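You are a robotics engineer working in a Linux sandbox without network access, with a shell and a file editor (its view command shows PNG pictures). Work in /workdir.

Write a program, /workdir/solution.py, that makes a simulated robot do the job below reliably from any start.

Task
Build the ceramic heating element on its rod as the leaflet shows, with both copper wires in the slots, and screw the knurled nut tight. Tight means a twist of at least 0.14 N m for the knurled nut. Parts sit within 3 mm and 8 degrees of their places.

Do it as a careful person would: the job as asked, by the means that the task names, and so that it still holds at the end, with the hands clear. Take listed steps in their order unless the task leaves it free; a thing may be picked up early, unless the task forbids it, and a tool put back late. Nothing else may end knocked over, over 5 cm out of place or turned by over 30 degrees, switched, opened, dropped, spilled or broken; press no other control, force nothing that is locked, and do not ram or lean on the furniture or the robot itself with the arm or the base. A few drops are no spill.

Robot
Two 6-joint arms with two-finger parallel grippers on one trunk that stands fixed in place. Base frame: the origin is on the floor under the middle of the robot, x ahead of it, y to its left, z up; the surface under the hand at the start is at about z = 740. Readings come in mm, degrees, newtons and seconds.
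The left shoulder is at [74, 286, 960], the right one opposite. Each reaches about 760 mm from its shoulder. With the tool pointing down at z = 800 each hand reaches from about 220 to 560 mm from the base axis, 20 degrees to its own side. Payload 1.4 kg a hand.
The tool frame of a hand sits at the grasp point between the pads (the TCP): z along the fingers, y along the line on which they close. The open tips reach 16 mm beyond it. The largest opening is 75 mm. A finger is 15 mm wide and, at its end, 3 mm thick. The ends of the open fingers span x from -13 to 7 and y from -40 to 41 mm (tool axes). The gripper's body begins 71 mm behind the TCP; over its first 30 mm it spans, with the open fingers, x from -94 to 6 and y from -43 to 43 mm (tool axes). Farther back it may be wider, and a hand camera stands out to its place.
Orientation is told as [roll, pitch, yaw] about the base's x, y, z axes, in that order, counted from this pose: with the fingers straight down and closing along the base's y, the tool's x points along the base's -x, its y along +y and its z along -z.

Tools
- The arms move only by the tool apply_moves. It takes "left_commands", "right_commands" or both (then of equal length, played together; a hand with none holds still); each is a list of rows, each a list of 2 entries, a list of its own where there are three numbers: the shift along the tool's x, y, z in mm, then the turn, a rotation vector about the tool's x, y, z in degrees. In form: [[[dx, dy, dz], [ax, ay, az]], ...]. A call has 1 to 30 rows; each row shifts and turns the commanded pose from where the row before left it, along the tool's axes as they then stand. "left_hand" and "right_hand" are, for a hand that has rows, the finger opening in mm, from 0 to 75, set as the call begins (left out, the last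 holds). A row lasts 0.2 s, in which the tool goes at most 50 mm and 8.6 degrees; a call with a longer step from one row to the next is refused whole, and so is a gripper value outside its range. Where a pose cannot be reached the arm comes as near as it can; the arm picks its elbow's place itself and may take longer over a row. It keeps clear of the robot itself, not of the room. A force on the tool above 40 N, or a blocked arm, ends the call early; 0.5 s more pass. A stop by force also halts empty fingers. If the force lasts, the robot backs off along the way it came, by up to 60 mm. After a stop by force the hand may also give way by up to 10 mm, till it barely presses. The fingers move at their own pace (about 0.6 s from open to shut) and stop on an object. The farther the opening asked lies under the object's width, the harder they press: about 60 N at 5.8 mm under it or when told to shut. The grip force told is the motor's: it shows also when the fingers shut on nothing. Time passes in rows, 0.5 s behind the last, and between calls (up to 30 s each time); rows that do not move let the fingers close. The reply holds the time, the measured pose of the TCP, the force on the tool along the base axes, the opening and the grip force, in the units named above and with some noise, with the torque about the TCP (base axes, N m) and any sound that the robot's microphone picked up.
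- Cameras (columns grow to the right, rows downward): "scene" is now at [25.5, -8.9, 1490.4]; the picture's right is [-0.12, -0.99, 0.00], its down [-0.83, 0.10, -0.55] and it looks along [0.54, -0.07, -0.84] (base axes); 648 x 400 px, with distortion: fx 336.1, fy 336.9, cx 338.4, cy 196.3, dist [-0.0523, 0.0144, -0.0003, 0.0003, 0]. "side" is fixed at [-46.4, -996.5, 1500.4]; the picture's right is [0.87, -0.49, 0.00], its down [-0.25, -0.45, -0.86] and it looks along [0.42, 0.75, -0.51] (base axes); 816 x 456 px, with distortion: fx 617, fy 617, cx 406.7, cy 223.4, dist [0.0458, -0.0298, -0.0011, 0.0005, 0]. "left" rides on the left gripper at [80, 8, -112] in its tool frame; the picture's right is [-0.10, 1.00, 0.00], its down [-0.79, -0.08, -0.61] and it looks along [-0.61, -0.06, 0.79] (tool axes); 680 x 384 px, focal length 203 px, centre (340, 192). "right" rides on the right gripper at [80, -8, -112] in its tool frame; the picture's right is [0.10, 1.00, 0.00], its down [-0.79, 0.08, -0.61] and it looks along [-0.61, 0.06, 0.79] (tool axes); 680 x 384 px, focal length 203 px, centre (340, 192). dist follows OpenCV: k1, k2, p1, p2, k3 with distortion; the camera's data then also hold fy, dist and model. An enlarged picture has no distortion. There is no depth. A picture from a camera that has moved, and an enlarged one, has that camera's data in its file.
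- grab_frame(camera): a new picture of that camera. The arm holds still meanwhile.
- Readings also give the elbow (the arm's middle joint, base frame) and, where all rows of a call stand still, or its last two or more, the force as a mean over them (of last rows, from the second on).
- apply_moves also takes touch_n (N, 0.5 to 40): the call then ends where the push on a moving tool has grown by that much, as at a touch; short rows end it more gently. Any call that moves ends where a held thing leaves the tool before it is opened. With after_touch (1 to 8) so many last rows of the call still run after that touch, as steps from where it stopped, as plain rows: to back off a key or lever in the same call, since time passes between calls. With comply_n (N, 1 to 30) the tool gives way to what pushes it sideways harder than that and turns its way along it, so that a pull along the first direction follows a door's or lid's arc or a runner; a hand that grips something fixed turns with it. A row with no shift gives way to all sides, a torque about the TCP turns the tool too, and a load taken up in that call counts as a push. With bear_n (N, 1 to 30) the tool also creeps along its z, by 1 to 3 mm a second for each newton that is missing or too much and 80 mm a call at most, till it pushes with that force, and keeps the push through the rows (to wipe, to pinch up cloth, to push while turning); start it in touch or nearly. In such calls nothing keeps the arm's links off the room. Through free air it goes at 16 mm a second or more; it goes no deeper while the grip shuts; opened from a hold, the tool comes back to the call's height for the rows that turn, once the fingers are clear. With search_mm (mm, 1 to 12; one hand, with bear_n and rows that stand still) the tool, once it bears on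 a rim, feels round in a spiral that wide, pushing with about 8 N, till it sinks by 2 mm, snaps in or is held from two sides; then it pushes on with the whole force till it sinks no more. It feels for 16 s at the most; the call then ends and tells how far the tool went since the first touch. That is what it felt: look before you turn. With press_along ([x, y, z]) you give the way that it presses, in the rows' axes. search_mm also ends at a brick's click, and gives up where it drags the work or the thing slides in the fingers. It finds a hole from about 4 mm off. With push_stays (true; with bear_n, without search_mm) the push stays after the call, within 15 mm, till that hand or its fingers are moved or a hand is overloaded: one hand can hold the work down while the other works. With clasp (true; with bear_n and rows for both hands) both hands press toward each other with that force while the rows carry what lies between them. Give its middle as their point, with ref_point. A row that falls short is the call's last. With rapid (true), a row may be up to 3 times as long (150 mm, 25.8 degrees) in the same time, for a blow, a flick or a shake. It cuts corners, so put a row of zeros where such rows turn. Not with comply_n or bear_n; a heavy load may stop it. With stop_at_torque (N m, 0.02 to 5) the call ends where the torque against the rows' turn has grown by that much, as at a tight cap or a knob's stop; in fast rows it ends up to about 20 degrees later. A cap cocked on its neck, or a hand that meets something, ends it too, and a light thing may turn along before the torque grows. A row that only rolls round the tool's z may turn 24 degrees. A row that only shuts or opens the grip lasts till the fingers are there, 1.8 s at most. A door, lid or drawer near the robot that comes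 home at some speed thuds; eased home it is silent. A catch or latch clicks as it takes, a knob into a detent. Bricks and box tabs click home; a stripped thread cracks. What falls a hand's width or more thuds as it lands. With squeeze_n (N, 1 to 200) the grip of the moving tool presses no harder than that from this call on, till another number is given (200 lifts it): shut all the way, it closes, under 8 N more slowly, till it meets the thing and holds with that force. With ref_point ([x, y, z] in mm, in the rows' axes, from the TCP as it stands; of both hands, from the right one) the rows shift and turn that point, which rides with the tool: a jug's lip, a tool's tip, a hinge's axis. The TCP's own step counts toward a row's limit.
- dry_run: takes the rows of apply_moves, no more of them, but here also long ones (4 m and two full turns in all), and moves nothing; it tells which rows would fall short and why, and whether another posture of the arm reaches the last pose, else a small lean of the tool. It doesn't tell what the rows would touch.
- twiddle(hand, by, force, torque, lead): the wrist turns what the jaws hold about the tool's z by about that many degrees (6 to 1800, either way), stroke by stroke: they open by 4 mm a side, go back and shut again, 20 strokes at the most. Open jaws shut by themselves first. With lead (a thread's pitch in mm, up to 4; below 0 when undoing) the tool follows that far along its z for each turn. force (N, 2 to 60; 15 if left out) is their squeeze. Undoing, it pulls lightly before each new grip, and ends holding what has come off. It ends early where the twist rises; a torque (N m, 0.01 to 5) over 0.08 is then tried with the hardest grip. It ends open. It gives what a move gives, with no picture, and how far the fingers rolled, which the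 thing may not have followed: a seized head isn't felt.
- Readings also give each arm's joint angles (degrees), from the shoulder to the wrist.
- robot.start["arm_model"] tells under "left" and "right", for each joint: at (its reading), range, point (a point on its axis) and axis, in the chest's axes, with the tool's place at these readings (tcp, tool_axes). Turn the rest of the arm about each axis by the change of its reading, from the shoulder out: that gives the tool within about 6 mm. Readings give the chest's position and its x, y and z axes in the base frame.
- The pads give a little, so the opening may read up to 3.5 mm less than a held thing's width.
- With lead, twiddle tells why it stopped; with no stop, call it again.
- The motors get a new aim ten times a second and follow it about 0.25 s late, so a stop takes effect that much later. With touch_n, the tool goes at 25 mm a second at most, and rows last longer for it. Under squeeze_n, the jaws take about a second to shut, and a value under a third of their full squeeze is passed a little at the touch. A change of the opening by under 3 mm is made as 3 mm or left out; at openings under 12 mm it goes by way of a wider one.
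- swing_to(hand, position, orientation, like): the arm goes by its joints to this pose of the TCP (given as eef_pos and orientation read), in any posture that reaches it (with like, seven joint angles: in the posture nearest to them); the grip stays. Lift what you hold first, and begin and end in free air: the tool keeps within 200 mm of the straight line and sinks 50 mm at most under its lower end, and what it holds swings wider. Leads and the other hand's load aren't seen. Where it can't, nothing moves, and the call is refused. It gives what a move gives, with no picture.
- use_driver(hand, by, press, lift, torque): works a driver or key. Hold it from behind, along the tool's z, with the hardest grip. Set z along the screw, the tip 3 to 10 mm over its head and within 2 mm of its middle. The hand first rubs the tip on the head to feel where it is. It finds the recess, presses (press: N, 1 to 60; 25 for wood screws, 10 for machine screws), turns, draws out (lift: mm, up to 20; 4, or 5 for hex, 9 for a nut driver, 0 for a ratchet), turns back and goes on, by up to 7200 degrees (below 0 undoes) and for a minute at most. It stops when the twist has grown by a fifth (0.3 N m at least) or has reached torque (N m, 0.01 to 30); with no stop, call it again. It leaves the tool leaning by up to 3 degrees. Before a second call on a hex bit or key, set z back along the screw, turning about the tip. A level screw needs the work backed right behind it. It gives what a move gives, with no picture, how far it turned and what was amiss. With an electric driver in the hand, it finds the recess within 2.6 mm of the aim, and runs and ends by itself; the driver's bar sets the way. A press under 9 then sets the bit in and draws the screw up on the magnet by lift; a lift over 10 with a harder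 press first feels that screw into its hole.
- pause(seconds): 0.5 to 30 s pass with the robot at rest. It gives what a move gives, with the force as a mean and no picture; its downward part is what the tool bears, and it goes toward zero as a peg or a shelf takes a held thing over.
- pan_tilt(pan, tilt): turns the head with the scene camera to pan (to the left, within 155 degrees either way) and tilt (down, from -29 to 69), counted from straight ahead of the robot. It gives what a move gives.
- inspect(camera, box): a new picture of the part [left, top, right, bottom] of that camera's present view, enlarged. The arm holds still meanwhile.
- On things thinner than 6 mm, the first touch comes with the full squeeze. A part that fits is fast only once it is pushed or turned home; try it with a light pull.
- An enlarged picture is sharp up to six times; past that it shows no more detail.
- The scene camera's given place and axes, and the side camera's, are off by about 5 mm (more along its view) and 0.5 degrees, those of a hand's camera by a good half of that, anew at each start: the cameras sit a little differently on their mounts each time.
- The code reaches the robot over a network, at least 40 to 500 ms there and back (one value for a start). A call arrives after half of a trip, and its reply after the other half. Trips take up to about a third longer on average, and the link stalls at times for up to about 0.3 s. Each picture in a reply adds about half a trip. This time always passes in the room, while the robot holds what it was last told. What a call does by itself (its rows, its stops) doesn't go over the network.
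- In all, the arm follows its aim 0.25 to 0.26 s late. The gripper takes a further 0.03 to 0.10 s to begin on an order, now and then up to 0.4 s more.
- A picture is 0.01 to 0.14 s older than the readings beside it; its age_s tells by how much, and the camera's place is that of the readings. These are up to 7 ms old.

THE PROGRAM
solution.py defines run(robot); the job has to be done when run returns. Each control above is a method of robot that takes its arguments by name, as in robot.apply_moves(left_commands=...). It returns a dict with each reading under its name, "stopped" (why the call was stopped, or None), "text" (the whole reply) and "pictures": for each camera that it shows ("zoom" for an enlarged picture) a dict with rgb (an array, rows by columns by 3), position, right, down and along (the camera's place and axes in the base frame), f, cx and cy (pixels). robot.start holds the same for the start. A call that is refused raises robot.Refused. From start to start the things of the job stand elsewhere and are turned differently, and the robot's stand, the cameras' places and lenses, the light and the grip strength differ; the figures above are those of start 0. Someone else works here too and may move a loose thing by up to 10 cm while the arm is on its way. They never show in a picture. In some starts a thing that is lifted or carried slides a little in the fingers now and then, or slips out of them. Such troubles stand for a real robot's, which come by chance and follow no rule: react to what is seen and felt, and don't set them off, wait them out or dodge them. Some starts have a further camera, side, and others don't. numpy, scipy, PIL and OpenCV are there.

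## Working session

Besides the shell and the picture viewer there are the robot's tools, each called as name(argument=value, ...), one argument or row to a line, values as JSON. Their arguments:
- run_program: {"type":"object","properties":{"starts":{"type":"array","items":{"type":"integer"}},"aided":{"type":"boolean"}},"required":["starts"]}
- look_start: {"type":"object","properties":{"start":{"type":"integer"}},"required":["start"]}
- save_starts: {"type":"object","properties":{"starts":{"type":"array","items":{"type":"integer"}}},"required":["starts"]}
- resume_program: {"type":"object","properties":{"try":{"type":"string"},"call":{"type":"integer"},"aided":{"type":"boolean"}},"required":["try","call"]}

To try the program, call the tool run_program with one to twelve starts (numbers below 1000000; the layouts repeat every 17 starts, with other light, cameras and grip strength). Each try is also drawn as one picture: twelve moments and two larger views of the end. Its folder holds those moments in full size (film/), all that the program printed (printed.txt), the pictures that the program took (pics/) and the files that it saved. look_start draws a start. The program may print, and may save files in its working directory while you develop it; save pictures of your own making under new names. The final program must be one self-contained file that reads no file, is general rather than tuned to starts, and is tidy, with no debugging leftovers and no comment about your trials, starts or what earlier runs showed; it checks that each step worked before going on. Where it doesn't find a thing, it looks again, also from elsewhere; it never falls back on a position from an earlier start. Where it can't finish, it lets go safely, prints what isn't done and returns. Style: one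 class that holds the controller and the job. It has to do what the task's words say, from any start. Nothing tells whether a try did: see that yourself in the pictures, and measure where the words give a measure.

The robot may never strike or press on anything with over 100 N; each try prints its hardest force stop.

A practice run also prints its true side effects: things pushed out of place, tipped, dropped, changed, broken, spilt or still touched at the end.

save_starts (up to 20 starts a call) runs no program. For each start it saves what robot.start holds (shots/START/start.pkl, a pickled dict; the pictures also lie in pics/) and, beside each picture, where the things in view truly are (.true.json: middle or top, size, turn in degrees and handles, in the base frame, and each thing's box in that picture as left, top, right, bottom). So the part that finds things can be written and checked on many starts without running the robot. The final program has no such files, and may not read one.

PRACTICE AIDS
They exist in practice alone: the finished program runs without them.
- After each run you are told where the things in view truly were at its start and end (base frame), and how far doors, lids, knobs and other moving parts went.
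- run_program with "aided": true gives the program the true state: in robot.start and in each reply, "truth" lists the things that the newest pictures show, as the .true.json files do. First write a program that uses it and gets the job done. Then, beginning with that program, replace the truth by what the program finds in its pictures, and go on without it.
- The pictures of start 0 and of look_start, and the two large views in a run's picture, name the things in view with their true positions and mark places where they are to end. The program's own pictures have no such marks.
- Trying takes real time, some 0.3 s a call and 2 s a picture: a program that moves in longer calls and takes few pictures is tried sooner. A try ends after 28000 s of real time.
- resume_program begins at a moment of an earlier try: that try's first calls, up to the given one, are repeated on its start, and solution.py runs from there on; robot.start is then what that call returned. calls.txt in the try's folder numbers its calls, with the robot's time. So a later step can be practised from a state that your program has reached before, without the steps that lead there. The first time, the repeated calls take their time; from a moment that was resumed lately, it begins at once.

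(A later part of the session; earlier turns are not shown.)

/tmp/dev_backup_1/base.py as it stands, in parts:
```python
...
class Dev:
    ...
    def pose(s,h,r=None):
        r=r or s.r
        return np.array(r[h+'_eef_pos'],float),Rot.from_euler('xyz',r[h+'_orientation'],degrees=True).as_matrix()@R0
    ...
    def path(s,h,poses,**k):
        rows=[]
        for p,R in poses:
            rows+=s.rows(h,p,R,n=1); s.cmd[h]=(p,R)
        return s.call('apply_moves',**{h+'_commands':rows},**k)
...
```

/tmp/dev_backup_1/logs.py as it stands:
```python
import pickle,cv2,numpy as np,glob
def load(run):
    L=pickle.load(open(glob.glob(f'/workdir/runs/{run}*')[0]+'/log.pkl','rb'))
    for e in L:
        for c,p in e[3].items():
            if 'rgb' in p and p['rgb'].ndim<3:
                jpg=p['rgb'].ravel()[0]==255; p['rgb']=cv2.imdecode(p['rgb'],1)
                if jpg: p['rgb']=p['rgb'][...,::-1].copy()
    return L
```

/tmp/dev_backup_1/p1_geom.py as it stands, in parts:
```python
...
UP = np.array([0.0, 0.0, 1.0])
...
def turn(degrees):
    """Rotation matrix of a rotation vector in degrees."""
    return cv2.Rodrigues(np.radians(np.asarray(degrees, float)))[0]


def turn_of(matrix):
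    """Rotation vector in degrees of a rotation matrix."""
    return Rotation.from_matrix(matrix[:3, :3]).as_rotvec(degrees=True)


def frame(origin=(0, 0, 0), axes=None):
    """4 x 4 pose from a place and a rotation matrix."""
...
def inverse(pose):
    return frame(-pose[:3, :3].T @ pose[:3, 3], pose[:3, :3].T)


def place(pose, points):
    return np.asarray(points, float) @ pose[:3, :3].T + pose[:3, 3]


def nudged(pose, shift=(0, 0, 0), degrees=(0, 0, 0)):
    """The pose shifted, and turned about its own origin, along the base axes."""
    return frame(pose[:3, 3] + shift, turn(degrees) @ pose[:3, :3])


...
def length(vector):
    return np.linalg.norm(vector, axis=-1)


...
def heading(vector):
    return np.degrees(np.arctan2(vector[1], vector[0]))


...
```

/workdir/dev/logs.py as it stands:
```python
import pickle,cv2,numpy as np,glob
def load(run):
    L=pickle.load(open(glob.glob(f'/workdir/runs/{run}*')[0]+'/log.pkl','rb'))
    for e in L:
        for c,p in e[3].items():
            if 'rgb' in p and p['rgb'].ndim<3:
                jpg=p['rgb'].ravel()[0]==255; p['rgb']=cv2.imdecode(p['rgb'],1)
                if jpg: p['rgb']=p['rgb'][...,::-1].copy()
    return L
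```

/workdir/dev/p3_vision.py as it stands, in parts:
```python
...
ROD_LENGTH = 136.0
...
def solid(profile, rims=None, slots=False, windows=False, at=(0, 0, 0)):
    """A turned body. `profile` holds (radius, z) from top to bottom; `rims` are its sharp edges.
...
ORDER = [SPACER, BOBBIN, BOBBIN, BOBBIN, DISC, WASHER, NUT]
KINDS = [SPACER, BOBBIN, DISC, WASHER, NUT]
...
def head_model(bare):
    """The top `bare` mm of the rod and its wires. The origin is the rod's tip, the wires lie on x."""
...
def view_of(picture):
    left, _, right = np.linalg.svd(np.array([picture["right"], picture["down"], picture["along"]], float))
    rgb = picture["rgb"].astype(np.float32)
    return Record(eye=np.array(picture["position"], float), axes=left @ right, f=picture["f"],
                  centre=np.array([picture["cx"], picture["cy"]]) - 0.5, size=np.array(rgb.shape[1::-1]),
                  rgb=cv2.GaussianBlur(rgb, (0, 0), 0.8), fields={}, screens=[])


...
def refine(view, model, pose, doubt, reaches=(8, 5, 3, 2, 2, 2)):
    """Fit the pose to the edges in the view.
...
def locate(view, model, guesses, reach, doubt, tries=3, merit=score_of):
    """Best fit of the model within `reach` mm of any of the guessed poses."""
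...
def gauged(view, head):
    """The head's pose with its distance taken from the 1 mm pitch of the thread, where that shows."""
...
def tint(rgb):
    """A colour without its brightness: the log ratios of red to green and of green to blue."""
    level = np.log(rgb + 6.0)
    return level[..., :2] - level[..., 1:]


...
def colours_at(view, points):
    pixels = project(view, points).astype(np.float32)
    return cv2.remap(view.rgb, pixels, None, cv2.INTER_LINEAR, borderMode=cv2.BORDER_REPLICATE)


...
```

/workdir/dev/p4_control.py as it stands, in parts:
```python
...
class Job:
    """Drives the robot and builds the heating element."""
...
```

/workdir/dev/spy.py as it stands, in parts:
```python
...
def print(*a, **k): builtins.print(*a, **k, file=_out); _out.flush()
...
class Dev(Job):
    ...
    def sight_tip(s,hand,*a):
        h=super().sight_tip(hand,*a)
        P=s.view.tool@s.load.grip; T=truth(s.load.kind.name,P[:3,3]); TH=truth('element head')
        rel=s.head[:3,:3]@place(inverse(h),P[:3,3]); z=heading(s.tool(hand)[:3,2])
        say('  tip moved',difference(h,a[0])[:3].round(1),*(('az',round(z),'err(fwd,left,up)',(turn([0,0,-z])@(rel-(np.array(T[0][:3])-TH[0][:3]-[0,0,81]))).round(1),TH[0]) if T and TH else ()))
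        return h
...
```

View /tmp/b.png

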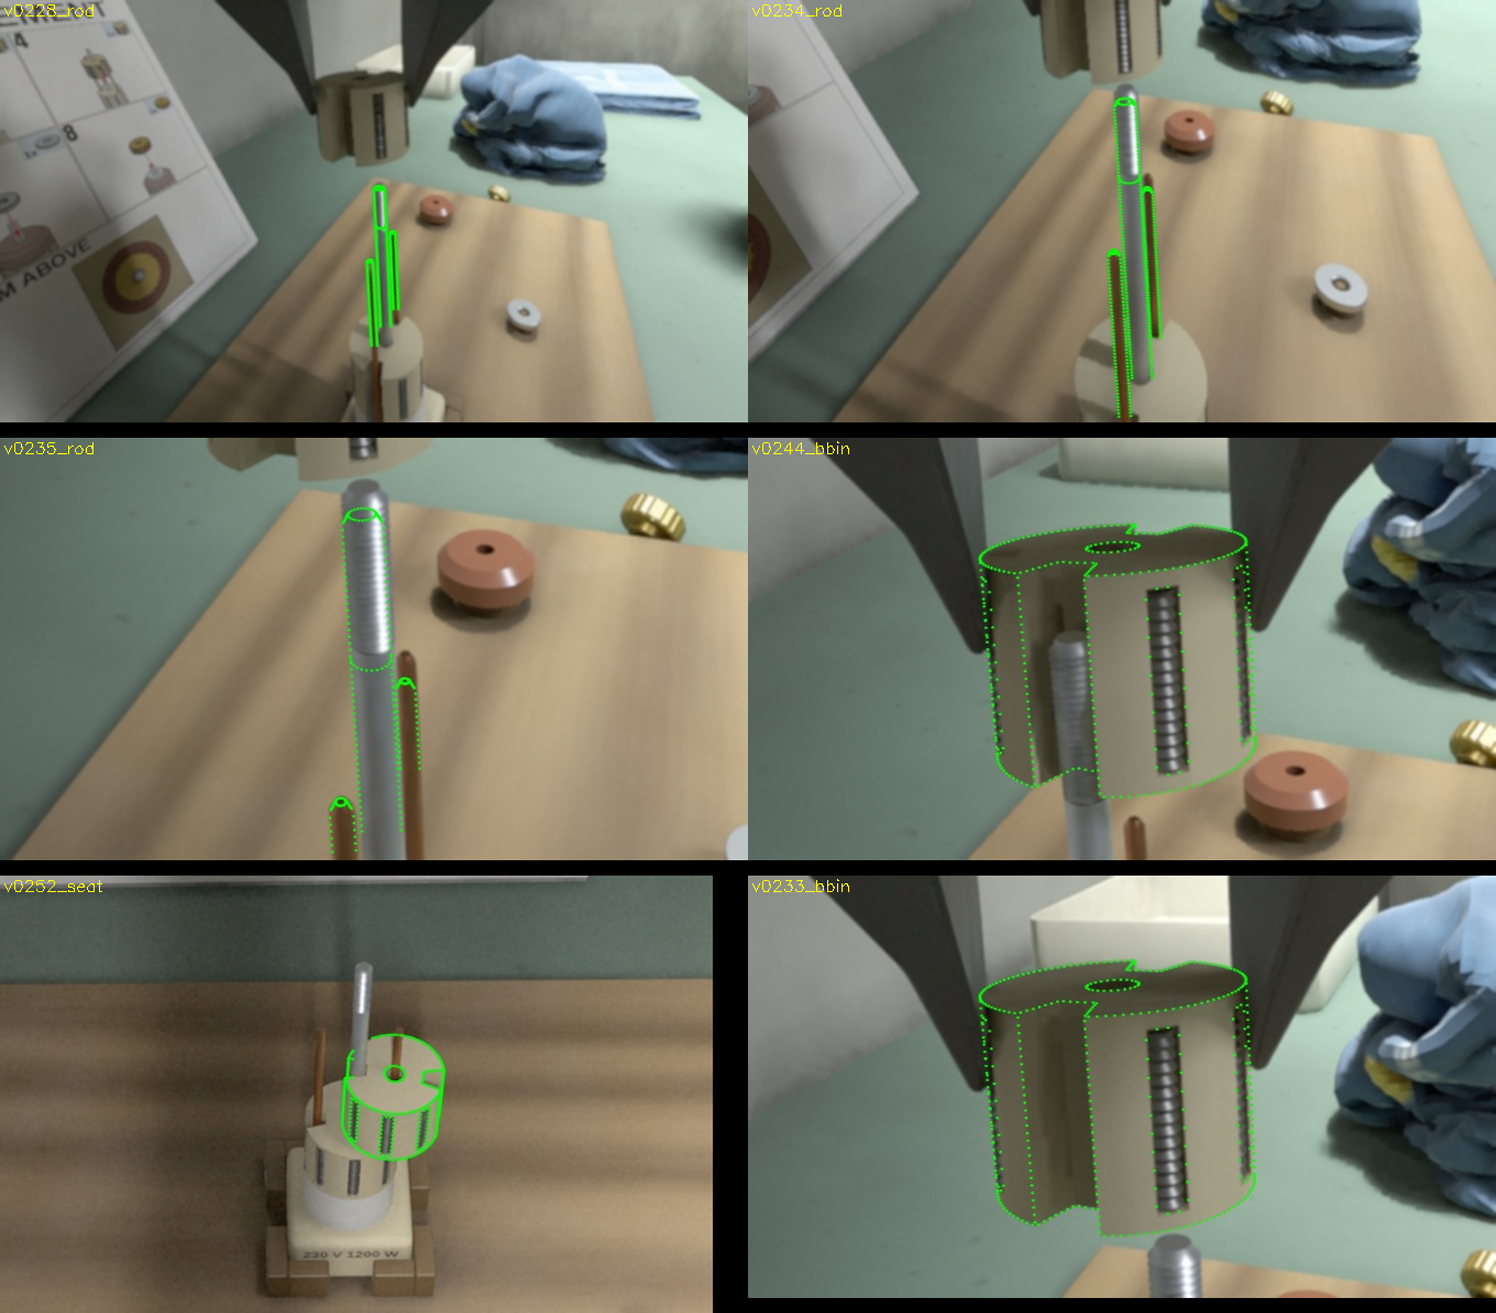

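```bash
cd /workdir && cat > dev/t35.py <<'EOF'
import sys; sys.path.insert(0,'dev')
from lib import *
L=load('021_start0'); v=[view_of(e[3]['zoom']) for e in L if 'zoom' in e[3]][0]
for y in (200,150,100,50,0,-50,-200,-300,-350,-400):
    P=np.array([[[x+a,y+b,752] for a in(-8,0,8) for b in (-8,0,8)] for x in (340,420,520,620,670,760)],float)
    c=colours_at(v,P).mean(1); print(y,[(int(k.mean()),*tint(k).round(2).tolist()) for k in c.astype(float)])
EOF
python3 dev/t35.py; sed -n '/\[222 425s/,/STEP 6 0/p' runs/021_start5/out.txt | grep -v found | cut -c1-200; grep -h -A1 "rod fit" runs/021*/out.txt | grep -B1 "tip moved" | grep -v "^--" | cut -c1-130 | paste - - | awk '{$1="";$2="";print}' | sed 's/rod fit//; s/tip moved//' | cut -c1-190
```

```text
200 [(14, -0.23, 0.23), (15, -0.22, 0.24), (12, -0.26, 0.31), (15, -0.23, 0.23), (14, -0.25, 0.22), (44, 0.0, 0.1)]
150 [(16, -0.22, 0.18), (14, 0.2, 0.46), (28, 0.07, 0.35), (15, 0.18, 0.49), (11, -0.25, 0.24), (44, 0.0, 0.11)]
100 [(30, -0.17, 0.06), (14, 0.19, 0.46), (13, 0.23, 0.47), (16, 0.21, 0.49), (11, -0.25, 0.21), (19, 0.04, 0.21)]
50 [(56, -0.17, 0.04), (28, 0.13, 0.22), (15, 0.2, 0.43), (17, 0.17, 0.47), (11, -0.2, 0.21), (48, 0.01, 0.09)]
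0 [(87, -0.18, 0.03), (57, 0.15, 0.21), (19, 0.17, 0.29), (14, 0.19, 0.47), (14, -0.22, 0.2), (53, 0.01, 0.09)]
-50 [(118, -0.17, 0.03), (85, 0.16, 0.25), (34, 0.17, 0.26), (18, 0.18, 0.44), (15, -0.23, 0.2), (60, 0.01, 0.07)]
-200 [(200, -0.15, 0.02), (152, 0.14, 0.19), (127, 0.15, 0.23), (64, 0.17, 0.25), (40, -0.21, 0.08), (62, 0.01, 0.04)]
-300 [(230, -0.12, 0.01), (190, 0.12, 0.18), (167, 0.14, 0.22), (108, 0.18, 0.26), (82, -0.2, 0.06), (37, -0.22, 0.08)]
-350 [(242, -0.1, 0.0), (204, 0.09, 0.16), (179, 0.13, 0.19), (130, 0.16, 0.25), (104, -0.2, 0.06), (56, -0.2, 0.07)]
-400 [(246, -0.08, -0.0), (230, -0.13, 0.02), (191, -0.17, 0.03), (149, -0.19, 0.04), (126, -0.2, 0.05), (76, -0.21, 0.06)]
[222 425s] PLAN thick washer [ 463. -112.  763.] right direct yaw 43 lean 46 cost 1.0 [ 3.  0. 10.] 1.3
[224 431s] sight r washer 30 sc 0.80 ag 0.76 st 0.05 [-4.7  6.   2.2  1.  -1.9 -0. ] grip [38.5 11.8 42.3] gap 42.3 [(460, -110, 763, -90, 0)]
[227 436s] sight r washer 6 sc 0.87 ag 0.78 st 0.28 [-1.1 -2.   0.7 -0.4  0.3 -0. ] grip [11.7 -1.6 12.2] gap 42.3 [(460, -110, 763, -90, 0)]
[228 441s]   settle 1 True [ 1.   0.5  0.4  0.2 -0.1  0. ]
[229 441s] sight r washer 6 sc 0.84 ag 0.78 st 0.30 [ 0.   0.1 -0.1  0.1  0.   0. ] grip [4.3 0.3 9.4] gap 42.3 [(460, -110, 763, -90, 0)]
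[232 445s] sight r washer 8 sc 0.59 ag 0.52 st 0.04 [-0.2  0.1 -0.3 -0.5 -0.1 -0. ] grip [4.2 1.3 9.4] gap 19.4 [(456, -111, 810, -94, 1)]
[234 449s] sight r washer 8 sc 0.43 ag 0.43 st 0.01 [ 0.3 -0.4 -0.3 -1.  -0.3 -0. ] grip [4.5 0.6 9.1] gap 19.4 [(525, -1, 950, -103, 1)]
[235 449s] sight r washer 4 sc 0.61 ag 0.44 st 0.00 [ 4.   2.7 -0.6  1.  -0.7 -0.1] grip [-7.5  2.6 26.6] gap 19.4 [(525, -1, 950, -103, 1)]
[236 449s]   rod fit 0.77 [ -2.4   4.4 -20.2   0.5  -1.2   1.5]
Setback: the thick washer sits badly in the fingers
[237 452s] SET DOWN
[244 464s]   lower [27.4  6. ] False [ 444.2 -195.4  767.7] lag 7.6 [-0.9, 0.7, 1.8]
[249 471s] SEAT thick washer -0.12 off 4.9 [ -0.1  -4.9  -0.2   0.6 -11.7  -0.2] [(451, -205, 754, 176, 0)] [(520, 0, 833, -90, 0)]
[249 471s] STEP 5 1
[252 471s] SURVEY [('sher', 454, -206, 754), (' nut', 508, -92, 759)]
[253 471s] PLAN thick washer [ 454. -206.  754.] right direct yaw -47 lean 46 cost 8.1 [ 5.  0. 14.] 3.2
[255 479s] sight r washer 30 sc 0.76 ag 0.69 st 0.03 [-5.2 10.2  0.   0.6 -0.4 -0. ] grip [47.  -1.1 42. ] gap 42.5 [(451, -205, 754, 176, 0)]
[258 485s] sight r washer 6 sc 0.87 ag 0.73 st 0.29 [ 0.3 -1.   0.1 -0.3  0.1 -0. ] grip [ 9.4 -1.6 20.9] gap 42.5 [(451, -205, 754, 176, 0)]
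[260 493s]   settle 2 True [ 1.5  0.1  1.1 -0.3 -0.5  0. ]
[261 493s] sight r washer 6 sc 0.89 ag 0.72 st 0.47 [-0.2 -0.2 -0.4 -0.   0.  -0. ] grip [ 6.8 -1.5 14. ] gap 42.5 [(451, -205, 754, 176, 0)]
[264 497s] sight r washer 8 sc 0.61 ag 0.53 st 0.13 [ 1.8  1.5  1.  -0.3  0.6  0. ] grip [ 6.9  1.3 13.4] gap 19.3 [(448, -206, 801, 177, 2)]
[266 502s] sight r washer 8 sc 0.61 ag 0.55 st 0.00 [-0.1  0.1 -0.1  0.6  0.4  0. ] grip [ 6.9  1.4 13.3] gap 19.3 [(525, -3, 949, -104, 1)]
[267 502s]   rod fit 0.77 [ -2.8   4.3 -20.1   0.5  -1.1   1.3]
[270 512s]   settle 2 True [-1.5 -1.1 -1.3  0.   0.3 -0.1]
[271 512s] sight r washer 8 sc 0.60 ag 0.53 st 0.00 [-0.1  0.  -0.1  0.1  0.2  0. ] grip [ 7.1  1.4 13.1] gap 19.3 [(519, 1, 924, -103, 1)]
[272 512s]   rod fit 0.68 [ -2.4   2.6 -19.3   0.6  -1.   -0.8]
[273 512s]   rod fit 0.73 [-2.5  2.   4.8  0.5 -1.1 -0.2]
[273 512s]   tip moved [ 0.3 -0.4  0.2] az 33 err(fwd,left,up) [-1.2  0.8  0.7] (520, 0, 833, -90, 0)
[276 525s]   settle 3 True [-0.2  0.4  0.  -0.  -0.   0.1]
[278 527s] sight r washer 8 sc 0.60 ag 0.52 st 0.00 [-0.2  0.4  0.5  0.2  0.1  0. ] grip [ 7.2  1.5 12.8] gap 19.3 [(522, 2, 916, -103, 1)]
[280 530s] sight r washer 8 sc 0.60 ag 0.55 st 0.00 [-0.1  0.1  0.  -0.2 -0.1 -0. ] grip [ 7.5  1.3 12.3] gap 19.3 [(523, 3, 916, -103, 0)]
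[282 532s] sight r washer 8 sc 0.61 ag 0.54 st 0.00 [-0.   0.1  0.2  0.2  0.2  0. ] grip [ 7.6  1.4 12.2] gap 19.3 [(524, 4, 916, -103, 0)]
[282 532s] ENTER thick washer False [-2.1  2.2 -0.5]
[285 540s]   settle 1 True [-0.8 -0.3  0.8  0.2 -0.1 -0. ]
[286 540s] sight r washer 8 sc 0.57 ag 0.52 st 0.00 [-0.   0.1  0.2  0.  -0.   0. ] grip [ 7.7  1.4 12.1] gap 19.3 [(521, 2, 927, -103, 0)]
[287 540s]   rod fit 0.67 [ -1.6   2.5 -19.1   0.6  -1.   -0.4]
[288 540s]   rod fit 0.73 [-1.7  1.9  5.   0.5 -1.1 -0.4]
[288 540s]   tip moved [ 0.3 -0.4  0.1] az 33 err(fwd,left,up) [-3.3 -0.4  0.9] (520, 0, 833, -90, 0)
[289 545s]   settle 1 True [-0.3  0.4  1.1  0.2 -0.3 -0.1]
[291 547s] sight r washer 8 sc 0.62 ag 0.54 st 0.00 [-0.1  0.  -0.1  0.   0.6  0. ] grip [ 7.7  1.5 12. ] gap 19.3 [(525, 2, 916, -103, 1)]
[293 550s] sight r washer 8 sc 0.58 ag 0.52 st 0.00 [ 0.3 -0.3  0.4 -0.5 -0.4 -0. ] grip [ 8.   1.  11.5] gap 19.3 [(527, 4, 916, -103, 0)]
[295 552s] sight r washer 8 sc 0.57 ag 0.52 st 0.00 [ 0.4 -0.5  0.1 -0.   0.1 -0. ] grip [ 8.1  1.1 11.4] gap 19.3 [(529, 5, 916, -103, 0)]
[295 552s] ENTER thick washer False [-3.8  4.8 -0.7]
[298 560s]   settle 1 True [ 0.3 -0.3  0.1  0.1  0.  -0. ]
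[299 560s] sight r washer 8 sc 0.54 ag 0.52 st 0.00 [ 0.   0.1  0.3 -0.  -0.1 -0. ] grip [ 8.3  1.  11. ] gap 19.3 [(523, 2, 926, -103, 0)]
[300 560s]   rod fit 0.68 [ -1.4   2.8 -19.    0.5  -1.   -0.4]
[301 560s]   rod fit 0.77 [-1.5  2.2  5.1  0.5 -1.1 -0.5]
[301 560s]   tip moved [ 0.3 -0.4  0.1] az 33 err(fwd,left,up) [-3.8 -0.5  1.4] (520, 0, 833, -90, 0)
[304 573s]   settle 3 True [-0.1 -0.1 -0.8 -0.   0.2 -0.2]
[306 575s] sight r washer 8 sc 0.55 ag 0.49 st 0.00 [-0.4  0.7  0.3 -0.1  0.  -0. ] grip [ 8.7  0.8 10.2] gap 19.3 [(528, 5, 916, -104, 1)]
[308 578s] sight r washer 8 sc 0.49 ag 0.49 st 0.01 [ 0.2 -0.2  0.2 -0.7 -0.2 -0. ] grip [ 8.8  0.4 10.1] gap 19.3 [(528, 5, 916, -104, 1)]
[309 578s] sight r washer 4 sc 0.63 ag 0.56 st 0.00 [ 0.2  0.1 -0.   0.  -0.  -0. ] grip [ 6.5  1.5 13.9] gap 19.3 [(528, 5, 916, -104, 1)]
[309 578s] ENTER thick washer False [-5.3  5.8 -1.1]
[313 590s]   settle 2 True [-0.6 -0.9 -0.4 -0.1  0.2 -0.1]
[314 590s] sight r washer 8 sc 0.57 ag 0.55 st 0.00 [-0.  0. -0.  0.  0.  0.] grip [ 6.6  1.5 13.9] gap 19.3 [(521, -1, 926, -103, 1)]
[315 590s]   rod fit 0.68 [ -1.7   3.2 -18.7   0.6  -1.   -0.4]
[316 590s]   rod fit 0.74 [-1.8  2.6  5.4  0.5 -1.  -0.7]
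[316 590s]   tip moved [ 0.3 -0.4  0.1] az 32 err(fwd,left,up) [-1.3  0.4  0.2] (520, 0, 833, -90, 0)
[321 611s]   settle 5 True [-0.4  0.1 -2.9 -0.1  0.3 -0.2]
[323 613s] sight r washer 8 sc 0.58 ag 0.49 st 0.00 [-0.1  0.2  0.1  0.  -0.  -0. ] grip [ 6.9  1.4 13.4] gap 19.3 [(520, 0, 909, -103, 2)]
[323 613s] ENTER thick washer True [ 1.2 -2.4 -7.5]
[325 616s]   lower [ 7.5 30. ] True [512.7  -0.9 918.4] lag 8.7 [0.4, 0.0, 0.0]
[329 623s] SEAT thick washer 0.79 off 2.8 [ 1.8 -1.4  1.7  0.5 -6.  -0.1] [(520, 0, 898, -104, 0)] [(520, 0, 833, -90, 0)]
[329 623s] STEP 6 0
   0.69 [-2.1 -7.4 12.9 -3.5 -1.9 -0.6] [36 58s]  [-1.1 0.3 0.3] az -13 err(fwd,left,up) [-1.6 0.1 0.8] (520, 0, 833, -90, 0)
   0.73 [-1.2 -8.1 12.9 -3.1 -1.9 -0.6] [71 119s]  [-0.8 0.5 0.5] az -32 err(fwd,left,up) [-1.8 0.3 0.9] (520, 0, 833, -90, 0)
   0.78 [-0.7 -7.5 13.5 -3.2 -2. -0.7] [107 184s]  [-1.1 0.8 0.6] az -35 err(fwd,left,up) [-0.5 -0.6 0. ] (520, -1, 833, -90, 0)
   0.79 [ 4.3 -9.2 -13. -2.6 3.7 0.6] [141 240s]  [-1.3 -0.5 0.6] az 16 err(fwd,left,up) [-0.6 -0.5 0.2] (520, -1, 833, -90, 0)
   0.79 [ 2.8 -8.4 -12.4 -2.3 3.5 -0.1] [178 309s]  [ 0.2 -0.3 0.1] az 32 err(fwd,left,up) [ 0.7 -0.6 -0. ] (520, -1, 833, -90, 0)
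   0.75 [ 3.7 -8.4 -12.4 -2.2 3.4 -0.1] [208 363s]  [ 0.3 -0.3 0.2] az 33 err(fwd,left,up) [-0.6 -0. -0. ] (520, -1, 833, -90, 0)
   0.83 [ 1.9 -6.6 -10.1 -0.9 2.9 -0.3] [236 412s]  [ 0.6 -0.2 0.1] az 64 err(fwd,left,up) [-0.2 0.4 -0.2] (520, -1, 833, -90, 0)
   0.55 [ -2.7 -17.8 11. -3.4 -3.4 -1. ] [87 107s]  [-3.3 2. 1.6] az -28 err(fwd,left,up) [ 2.5 0.8 -0.4] (520, -50, 833, -90, 0)
   0.65 [ -1.7 -17.2 13.6 -3. -2.4 1.9] [196 300s]  [-2.6 0.6 1.2] az -9 err(fwd,left,up) [ 2.5 -0.4 -0.9] (520, -50, 833, -90, 0)
   0.37 [ 2.6 -28.3 1. 3. 0.7 -1. ] [235 375s]  [ 0. 0.1 -0.1] az -62 err(fwd,left,up) [-15.7 2.6 14. ] (520, -50, 833, -90, 0)
   0.77 [ 6.5 2.1 2. -0.9 -1.3 0.7] [340 711s]  [-1.7 -1.2 0.9] az 29 err(fwd,left,up) [-0.3 -0.4 -0.2] (520, -50, 833, -90, 0)
   0.83 [-1.5 2.6 4.4 0.9 -1. 1.2] [34 55s]  [-0.8 -0.7 0.6] az 38 err(fwd,left,up) [-0.9 0. 0.8] (520, 0, 833, -90, 0)
   0.76 [ 7.6 1.2 3.9 0.4 0. -0.7] [71 132s]  [-1.6 -0.4 0.7] az 18 err(fwd,left,up) [ 0.7 -0.4 -0.6] (520, 0, 833, -90, 0)
   0.75 [ 6. -4.7 2.4 0.2 0.9 0.5] [109 212s]  [ 0. -0. 0.1] az -37 err(fwd,left,up) [-1. -0.1 0. ] (520, 0, 833, -90, 0)
   0.8 [ 8.6 -3.9 1.9 0.3 1.2 0.4] [176 336s]  [-1.3 0.5 0.6] az -19 err(fwd,left,up) [-1.3 0.5 0. ] (520, 0, 833, -90, 0)
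   0.76 [-3. 1.8 5.2 0.7 -1.1 -0.2] [211 404s]  [ 0.4 -0.5 0. ] az 33 err(fwd,left,up) [ 1.7 -0.1 0.1] (520, 0, 833, -90, 0)
   0.73 [-2.5 2. 4.8 0.5 -1.1 -0.2] [273 512s]  [ 0.3 -0.4 0.2] az 33 err(fwd,left,up) [-1.2 0.8 0.7] (520, 0, 833, -90, 0)
   0.73 [-1.7 1.9 5. 0.5 -1.1 -0.4] [288 540s]  [ 0.3 -0.4 0.1] az 33 err(fwd,left,up) [-3.3 -0.4 0.9] (520, 0, 833, -90, 0)
   0.77 [-1.5 2.2 5.1 0.5 -1.1 -0.5] [301 560s]  [ 0.3 -0.4 0.1] az 33 err(fwd,left,up) [-3.8 -0.5 1.4] (520, 0, 833, -90, 0)
   0.74 [-1.8 2.6 5.4 0.5 -1. -0.7] [316 590s]  [ 0.3 -0.4 0.1] az 32 err(fwd,left,up) [-1.3 0.4 0.2] (520, 0, 833, -90, 0)
   0.83 [-0.8 1.7 5. 1.2 -1.5 -0.2] [351 665s]  [ 0.4 -0.2 0. ] az 62 err(fwd,left,up) [ 0.2 -0. -0.1] (520, 0, 833, -90, 0)
```

```bash
cd /workdir && cat > dev/rodset.py <<'EOF'
import sys,re,os; sys.path.insert(0,'/workdir/dev')
from lib import *
def cases(run):
    L=load(run); txt=open(glob.glob(f'/workdir/runs/{run}*')[0]+'/out.txt').read()
    rods=sorted({int(m) for m in re.findall(r'\[(\d+) \d+s\]\s+rod fit',txt)}); out=[]
    s=Job(Record(start=dict(L[0][2],pictures=L[0][3])))
    seen={}
    for i,e in enumerate(L):
        for n in {t['name'] for t in e[2].get('truth',[])}: seen[n]=[t for t in e[2]['truth'] if t['name']==n]
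        if i in rods and i-1 not in rods and 'element head' in seen:
            H=seen['element head'][0]; tip=np.array(H['centre'])+[0,0,81]
            held=[t for t in L[i-1][2].get('truth',[]) if t['centre'][2]>918 and t['name'] in [k.name for k in KINDS]]
            if not held or L[i-1][0]!='inspect': continue
            t=held[0]; kind=[k for k in KINDS if k.name==t['name']][0]; hand=e[1]['camera']
            on=[q for q in e[2]['truth'] if q['name'] in [k.name for k in KINDS] and length(np.array(q['centre'][:2])-tip[:2])<4 and q['centre'][2]<912]
            top=max([q['centre'][2] for q in on],default=0); stacked={0:0,789:1,814:2,842:3,870:4,890:5,898:6}.get(int(top))
            if stacked is None or ORDER[stacked] is not kind: continue
            V=[view_of(L[j][3]['zoom']) for j in (i-1,i)+((i+1,) if i+1 in rods else ())]
            tool=frame(V[0].eye,V[0].axes.T)@inverse(s.mounts[hand])
            fit=locate(V[0],kind.model,[frame(place(tool,[3,0,11]),turn([0,0,t['yaw']+d])) for d in (-5,0,5)],10,(6,5),6)
            fit=refine(V[0],kind.model,fit.pose,(5,4))
            out.append(Record(run=run,i=i,kind=kind.name,stacked=stacked,hand=hand,pics=[{k:(v if k!='rgb' else cv2.imencode('.png',v)[1]) for k,v in L[j][3]['zoom'].items()} for j in range(i-1,i-1+len(V))],part=fit.pose,score=fit.score,rel=np.array(t['centre'])-tip,tip=tip,az=heading(tool[:3,2]),tilt=t['tilt'],htilt=H['tilt']))
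    return out
def views(c): return [view_of(dict(p,rgb=cv2.imdecode(p['rgb'],1))) for p in c.pics]
if __name__=='__main__':
    C=pickle.load(open('/tmp/rodset.pkl','rb')) if os.path.exists('/tmp/rodset.pkl') else []
    for run in sys.argv[1:]:
        try: c=cases(run)
        except Exception as e: print(run,e); continue
        C=[x for x in C if x.run!=run]+c; print(run,[(x.i,x.stacked,len(x.pics),round(x.az),round(x.score,2)) for x in c])
    pickle.dump(C,open('/tmp/rodset.pkl','wb'))
EOF
python3 dev/rodset.py 021_start1/ 021_start5 021_start16 014_start1/ 014_start12 014_start3 014_start8 013_start1 013_start8 012_start1/ 012_start12 012_start8
```

```text
021_start1/ [Errno 20] Not a directory: '/workdir/runs/021_start1/v0253_nut.jpg/log.pkl'
021_start5 [(27, 0, 2, 36, 0.78), (33, 0, 3, 38, 0.8), (64, 1, 2, 15, 0.77), (70, 1, 3, 18, 0.8), (101, 2, 2, -41, 0.86), (108, 2, 3, -37, 0.82), (169, 3, 2, -21, 0.81), (175, 3, 3, -19, 0.78), (206, 4, 2, 34, 0.86), (210, 4, 3, 33, 0.84), (236, 5, 2, 34, 0.49), (267, 5, 2, 33, 0.57), (272, 5, 3, 33, 0.52), (287, 5, 3, 33, 0.48), (300, 5, 3, 33, 0.51), (315, 5, 3, 33, 0.5), (345, 6, 2, 62, 0.73), (350, 6, 3, 62, 0.72)]
021_start16 [(80, 0, 2, -22, 0.66), (86, 0, 3, -28, 0.7), (190, 1, 2, -10, 0.74), (195, 1, 3, -9, 0.72), (228, 2, 2, -58, 0.68), (234, 2, 3, -62, 0.68), (333, 2, 2, 30, 0.72), (339, 2, 3, 29, 0.71)]
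014_start1/ [Errno 20] Not a directory: '/workdir/runs/014_start1/v0248_nut.jpg/log.pkl'
014_start12 [(19, 0, 2, 43, 0.77), (26, 0, 2, 49, 0.8), (36, 0, 2, 50, 0.79), (45, 0, 2, 48, 0.77), (58, 0, 2, 49, 0.81), (86, 1, 2, 28, 0.73), (93, 1, 2, 26, 0.72), (121, 2, 2, -29, 0.74), (126, 2, 2, -33, 0.79), (150, 3, 2, -25, 0.71), (154, 3, 2, -29, 0.72), (179, 4, 2, 41, 0.82), (183, 4, 2, 40, 0.82), (206, 5, 2, 41, 0.69), (211, 5, 2, 40, 0.67)]
014_start3 [(20, 0, 2, 36, 0.76), (27, 0, 2, 38, 0.77), (56, 1, 2, -19, 0.73), (63, 1, 2, -20, 0.81), (90, 2, 2, -28, 0.76), (95, 2, 2, -30, 0.78), (122, 3, 2, 14, 0.79), (127, 3, 2, 22, 0.79), (154, 4, 2, 33, 0.84), (158, 4, 2, 33, 0.85), (181, 5, 2, -34, 0.66), (186, 5, 2, -33, 0.66), (194, 5, 2, -33, 0.64)]
014_start8 [(18, 0, 2, 17, 0.76), (25, 0, 2, 14, 0.81), (51, 1, 2, -20, 0.84), (58, 1, 2, -22, 0.82), (73, 1, 2, -19, 0.76), (100, 2, 2, -27, 0.78), (107, 2, 2, -29, 0.79), (118, 2, 2, -31, 0.8), (131, 2, 2, -34, 0.78), (143, 2, 2, -29, 0.77), (169, 3, 2, 20, 0.79), (174, 3, 2, 21, 0.77), (197, 4, 2, 33, 0.84), (201, 4, 2, 35, 0.86), (229, 5, 2, 33, 0.66), (233, 5, 2, 35, 0.68)]
013_start1 []
013_start8 []
012_start1/ [Errno 20] Not a directory: '/workdir/runs/012_start1/v0170_sher.jpg/log.pkl'
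012_start12 []
012_start8 []
```

```bash
cd /workdir && sed -i "s#glob.glob(f'/workdir/runs/{run}\*')\[0\]#sorted(glob.glob(f'/workdir/runs/{run}*'))[0]#" dev/logs.py dev/rodset.py && python3 dev/rodset.py 021_start1 014_start1 | cut -c1-300 && cat > dev/t36.py <<'EOF'
import sys; sys.path.insert(0,'dev')
from rodset import *
C=pickle.load(open('/tmp/rodset.pkl','rb'))
def with_top(n):
    bare=ROD_LENGTH-sum(k.height for k in ORDER[:n]); m=head_model(bare)
    if n: 
        k=ORDER[n-1]; b=k.model[0]; m=m+[solid(b.profile,b.rims,b.slots,False,(0,0,-bare-k.height/2))]
    return m,bare
rows=[]
for c in C:
    if c.stacked>3: continue
    V=views(c); kind=ORDER[c.stacked]
    for v in V[1:]: v.screens=[(partial(inside,kind.model[0]),c.part)]
    true=frame(c.part[:3,3]-c.rel,turn([0,0,-90])); Z=turn([0,0,-c.az]); res=[]
    m,bare=with_top(c.stacked)
    for model in (head_model(bare),m):
        g=[nudged(true,degrees=V[1].axes[2]*r) for r in (-4,-2,0,2,4)]
        fit=locate(V[1],model,g,5,(5,4))
        fit=max((locate(V[1],model,[nudged(fit.pose,degrees=UP*y)],4,(10,3),1) for y in (-4,-2,0,2,4)),key=score_of)
        fit=refine(V[1],model,fit.pose,(20,6),(3,2,2,2))
        res+=[(Z@(true[:3,3]-fit.pose[:3,3]))[0],fit.score]
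    if len(V)==3:
        f=locate(V[2],head_model(min(bare,50)),[fit.pose],3,(3,.1,.1)); g=gauged(V[2],f.pose)
        res+=[(Z@(true[:3,3]-f.pose[:3,3]))[0],f.score,(Z@(true[:3,3]-g[:3,3]))[0] if g is not f.pose else np.nan]
    print(c.run,c.i,c.stacked,round(c.az),c.rel[2],np.round(res,2))
    rows.append([c.stacked,c.rel[2]]+res+[np.nan]*(7-len(res)))
R=np.array(rows)
for nm,sel in (('near',R[:,1]<36),('far',R[:,1]>=36),('near,n>0',(R[:,1]<36)&(R[:,0]>0))): print(nm,np.nanmean(R[sel,2:],0),np.nanstd(R[sel,2:],0))
EOF
python3 dev/t36.py
```

```text
021_start1 [(29, 0, 2, -10, 0.77), (35, 0, 3, -13, 0.79), (64, 1, 2, -30, 0.77), (70, 1, 3, -32, 0.76), (100, 2, 2, -33, 0.8), (106, 2, 3, -35, 0.78), (134, 3, 2, 17, 0.79), (140, 3, 3, 16, 0.79), (172, 4, 2, 33, 0.84), (177, 4, 3, 32, 0.83), (203, 5, 2, 33, 0.56), (207, 5, 3, 32, 0.57), (229, 6, 2,
014_start1 [(18, 0, 2, 11, 0.73), (24, 0, 2, 9, 0.76), (35, 0, 2, 9, 0.71), (71, 1, 2, 24, 0.7), (78, 1, 2, 24, 0.74), (107, 2, 2, -33, 0.81), (112, 2, 2, -35, 0.82), (138, 3, 2, -30, 0.76), (142, 3, 2, -31, 0.71), (168, 4, 2, 33, 0.85), (173, 4, 2, 32, 0.85), (195, 5, 2, 32, 0.59), (199, 5, 2, 33, 
021_start5 27 0 36 38.0 [-5.85  0.76 -5.85  0.76]
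021_start5 33 0 38 16.0 [-2.29  0.84 -2.29  0.84 -2.32  0.82 -1.27]
021_start5 64 1 15 45.0 [-1.48  0.75 -3.51  0.75]
021_start5 70 1 18 25.0 [-1.08  0.77 -1.58  0.78 -1.63  0.75 -0.36]
021_start5 101 2 -41 33.0 [-5.74  0.74 -0.84  0.75]
021_start5 108 2 -37 24.0 [ 1.41  0.75  0.68  0.76  0.63  0.73 -0.05]
021_start5 169 3 -21 44.0 [ 0.22  0.8  -0.02  0.76]
021_start5 175 3 -19 22.0 [-2.25  0.82 -0.02  0.73 -0.07  0.69  0.22]
021_start16 80 0 -22 38.0 [-5.97  0.62 -5.97  0.62]
021_start16 86 0 -28 11.0 [-1.14  0.71 -1.14  0.71 -1.13  0.6  -0.5 ]
021_start16 190 1 -10 34.0 [-4.59  0.68 -4.99  0.67]
021_start16 195 1 -9 21.0 [-2.38  0.72 -1.44  0.71 -1.52  0.65  0.97]
021_start16 228 2 -58 38.0 [-30.44   0.72  -1.12   0.62]
021_start16 234 2 -62 7.0 [-0.99  0.71 -1.06  0.65 -1.1   0.66 -0.56]
021_start16 333 2 30 33.0 [-1.54  0.66  4.31  0.51]
021_start16 339 2 29 24.0 [-2.49  0.64 -1.18  0.49 -1.24  0.74 -0.97]
014_start12 19 0 43 42.0 [-4.49  0.83 -4.49  0.83]
014_start12 26 0 49 14.0 [0.08 0.79 0.08 0.79]
014_start12 36 0 50 16.0 [-0.56  0.74 -0.56  0.74]
014_start12 45 0 48 17.0 [-0.07  0.75 -0.07  0.75]
014_start12 58 0 49 18.0 [-1.19  0.72 -1.19  0.72]
014_start12 86 1 28 42.0 [-3.22  0.75 -3.22  0.75]
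014_start12 93 1 26 17.0 [-1.23  0.79 -1.23  0.79]
014_start12 121 2 -29 37.0 [-3.36  0.82 -2.74  0.75]
014_start12 126 2 -33 21.0 [-2.29  0.79 -2.29  0.79]
014_start12 150 3 -25 43.0 [-4.61  0.77 -3.95  0.66]
014_start12 154 3 -29 22.0 [-5.63  0.74 -5.36  0.62]
014_start3 20 0 36 33.0 [-2.97  0.81 -2.97  0.81]
014_start3 27 0 38 17.0 [-1.69  0.83 -1.69  0.83]
014_start3 56 1 -19 38.0 [-4.32  0.75 -4.05  0.75]
014_start3 63 1 -20 19.0 [-1.31  0.73 -1.31  0.73]
014_start3 90 2 -28 43.0 [-3.48  0.76 -3.83  0.61]
014_start3 95 2 -30 20.0 [-2.78  0.78 -2.78  0.78]
014_start3 122 3 14 42.0 [-5.37  0.75 -1.58  0.71]
014_start3 127 3 22 22.0 [-1.09  0.83 -0.11  0.73]
014_start8 18 0 17 44.0 [1.83 0.81 1.83 0.81]
014_start8 25 0 14 20.0 [-0.15  0.76 -0.15  0.76]
014_start8 51 1 -20 37.0 [1.79 0.85 1.79 0.85]
014_start8 58 1 -22 21.0 [-0.82  0.77 -0.82  0.77]
014_start8 73 1 -19 20.0 [0.36 0.77 0.36 0.77]
014_start8 100 2 -27 49.0 [0.34 0.79 0.06 0.8 ]
014_start8 107 2 -29 20.0 [-0.89  0.74 -0.89  0.74]
014_start8 118 2 -31 20.0 [-0.72  0.75 -0.72  0.75]
014_start8 131 2 -34 21.0 [-0.32  0.75 -0.32  0.75]
014_start8 143 2 -29 25.0 [-0.46  0.76 -0.46  0.76]
014_start8 169 3 20 52.0 [ 0.11  0.84 -1.06  0.72]
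014_start8 174 3 21 17.0 [-1.2   0.84 -1.74  0.63]
021_start1 29 0 -10 34.0 [-4.42  0.76 -4.42  0.76]
021_start1 35 0 -13 19.0 [-3.74  0.76 -3.74  0.76 -3.71  0.68 -2.57]
021_start1 64 1 -30 36.0 [-9.23  0.78 -6.56  0.77]
021_start1 70 1 -32 19.0 [-3.95  0.79 -4.24  0.76 -4.28  0.71 -3.45]
021_start1 100 2 -33 36.0 [-4.63  0.83 -2.43  0.82]
021_start1 106 2 -35 20.0 [-3.03  0.79 -1.5   0.77 -1.58  0.7  -1.86]
021_start1 134 3 17 52.0 [1.82 0.8  2.94 0.78]
021_start1 140 3 16 20.0 [-0.51  0.85  0.79  0.75  0.72  0.69  0.31]
014_start1 18 0 11 37.0 [-2.29  0.79 -2.29  0.79]
014_start1 24 0 9 18.0 [-1.34  0.84 -1.34  0.84]
014_start1 35 0 9 20.0 [-1.74  0.82 -1.74  0.82]
014_start1 71 1 24 51.0 [1.96 0.82 1.96 0.82]
014_start1 78 1 24 19.0 [0.31 0.8  0.31 0.8 ]
014_start1 107 2 -33 33.0 [-4.09  0.83 -2.22  0.66]
014_start1 112 2 -35 20.0 [-3.4  0.7 -3.4  0.7]
014_start1 138 3 -30 33.0 [-4.12  0.76 -3.02  0.7 ]
014_start1 142 3 -31 20.0 [-4.23  0.74 -3.05  0.67]
near [-1.91  0.77 -1.43  0.73 -1.44  0.7  -0.84] [1.67 0.05 1.73 0.07 1.45 0.05 1.22]
far [-3.84  0.78 -2.1   0.75   nan   nan   nan] [6.68 0.05 2.69 0.07  nan  nan  nan]
near,n>0 [-2.03  0.76 -1.34  0.72 -1.12  0.7  -0.64] [1.78 0.05 1.86 0.07 1.42 0.03 1.25]/workdir/dev/t36.py:28: RuntimeWarning: Mean of empty slice
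  for nm,sel in (('near',R[:,1]<36),('far',R[:,1]>=36),('near,n>0',(R[:,1]<36)&(R[:,0]>0))): print(nm,np.nanmean(R[sel,2:],0),np.nanstd(R[sel,2:],0))
numpy/lib/_nanfunctions_impl.py:2015: RuntimeWarning: Degrees of freedom <= 0 for slice.
  var = nanvar(a, axis=axis, dtype=dtype, out=out, ddof=ddof,
```

```bash
cd /workdir && cat > dev/t36.py <<'EOF'
import sys,warnings; sys.path.insert(0,'dev'); warnings.simplefilter('ignore')
from rodset import *
C=pickle.load(open('/tmp/rodset.pkl','rb'))
def with_top(n):
    bare=ROD_LENGTH-sum(k.height for k in ORDER[:n]); m=head_model(bare)
    if n: 
        k=ORDER[n-1]; b=k.model[0]; m=m+[solid(b.profile,b.rims,b.slots,False,(0,0,-bare-k.height/2))]
    return m,bare
rows=[]; N=turn([0,0,-90])
for c in C:
    if c.stacked>3: continue
    V=views(c); kind=ORDER[c.stacked]
    for v in V[1:]: v.screens=[(partial(inside,kind.model[0]),c.part)]
    true=frame(c.part[:3,3]-c.rel,N); Z=turn([0,0,-c.az]); res=[]
    err=lambda h:(Z@(N@place(inverse(h),c.part[:3,3])-c.rel))[0]
    m,bare=with_top(c.stacked)
    for model in (head_model(bare),m):
        g=[nudged(true,degrees=V[1].axes[2]*r) for r in (-4,-2,0,2,4)]
        fit=locate(V[1],model,g,5,(5,4))
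        fit=max((locate(V[1],model,[nudged(fit.pose,degrees=UP*y)],4,(10,3),1) for y in (-4,-2,0,2,4)),key=score_of)
        fit=refine(V[1],model,fit.pose,(20,6),(3,2,2,2))
        res+=[err(fit.pose),fit.score]
    if len(V)==3:
        f=locate(V[2],head_model(min(bare,50)),[fit.pose],3,(3,.1,.1)); g=gauged(V[2],f.pose)
        f2=refine(V[2],head_model(min(bare,50)),f.pose,(3,.1,10))
        res+=[err(f.pose),err(f2.pose),err(g) if g is not f.pose else np.nan]
        print(c.run,c.i,c.stacked,round(c.az),c.rel[2],np.round(res,2),turn_of(fit.pose[:3,:3]@N.T).round(1))
    rows.append([c.stacked,c.rel[2]]+res+[np.nan]*(7-len(res)))
R=np.array(rows)
for nm,sel in (('near',R[:,1]<30),('far',R[:,1]>=30),('near,n>0',(R[:,1]<30)&(R[:,0]>0)),('3',~np.isnan(R[:,-1]))): print(nm,np.nanmean(R[sel,2:],0),np.nanstd(R[sel,2:],0))
EOF
python3 dev/t36.py
```

```text
021_start5 33 0 38 16.0 [-1.81  0.84 -1.81  0.84 -1.85 -1.57 -0.81] [ 0.9 -1.1  1.2]
021_start5 70 1 18 25.0 [-1.02  0.77 -1.92  0.78 -1.97 -1.43 -0.69] [ 0.2  0.8 -1.2]
021_start5 108 2 -37 24.0 [ 1.25  0.75  0.43  0.76  0.43  0.56 -0.26] [-0.   0.7  0.9]
021_start5 175 3 -19 22.0 [-2.7   0.82 -0.17  0.73 -0.21 -1.26  0.07] [0.2 0.3 0.3]
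021_start16 86 0 -28 11.0 [-0.5   0.71 -0.5   0.71 -0.49 -1.08  0.13] [-2.7 -1.9  1.7]
021_start16 195 1 -9 21.0 [-1.37  0.72 -0.54  0.71 -0.6   0.27  1.86] [-2.8 -1.9  2.8]
021_start16 234 2 -62 7.0 [-0.58  0.71 -0.68  0.65 -0.72 -0.76 -0.19] [-1.6 -1.6  1.3]
021_start16 339 2 29 24.0 [-2.1   0.64 -1.02  0.49 -1.03 -1.3  -0.75] [-0.9 -1.  -0.1]
021_start1 35 0 -13 19.0 [-2.81  0.76 -2.81  0.76 -2.82 -2.43 -1.7 ] [-3.5 -1.9  0.2]
021_start1 70 1 -32 19.0 [-2.78  0.79 -3.2   0.76 -3.25 -2.84 -2.43] [-2.9 -1.6  0.1]
021_start1 106 2 -35 20.0 [-1.79  0.79 -0.34  0.77 -0.43 -1.43 -0.71] [-3.1 -1.8  0.6]
021_start1 140 3 16 20.0 [-2.06  0.85 -0.81  0.75 -0.87 -2.25 -1.29] [-2.8  4.   0.5]
near [-1.35  0.77 -1.15  0.74 -1.15 -1.29 -0.56] [1.11 0.05 0.99 0.07 1.05 0.96 1.02]
far [-3.97  0.77 -1.99  0.74   nan   nan   nan] [5.74 0.05 2.59 0.08  nan  nan  nan]
near,n>0 [-1.58  0.76 -1.29  0.73 -0.96 -1.16 -0.49] [1.15 0.05 1.03 0.07 1.01 1.02 1.08]
3 [-1.52  0.76 -1.11  0.72 -1.15 -1.29 -0.56] [1.13 0.06 1.05 0.08 1.05 0.96 1.02]
```

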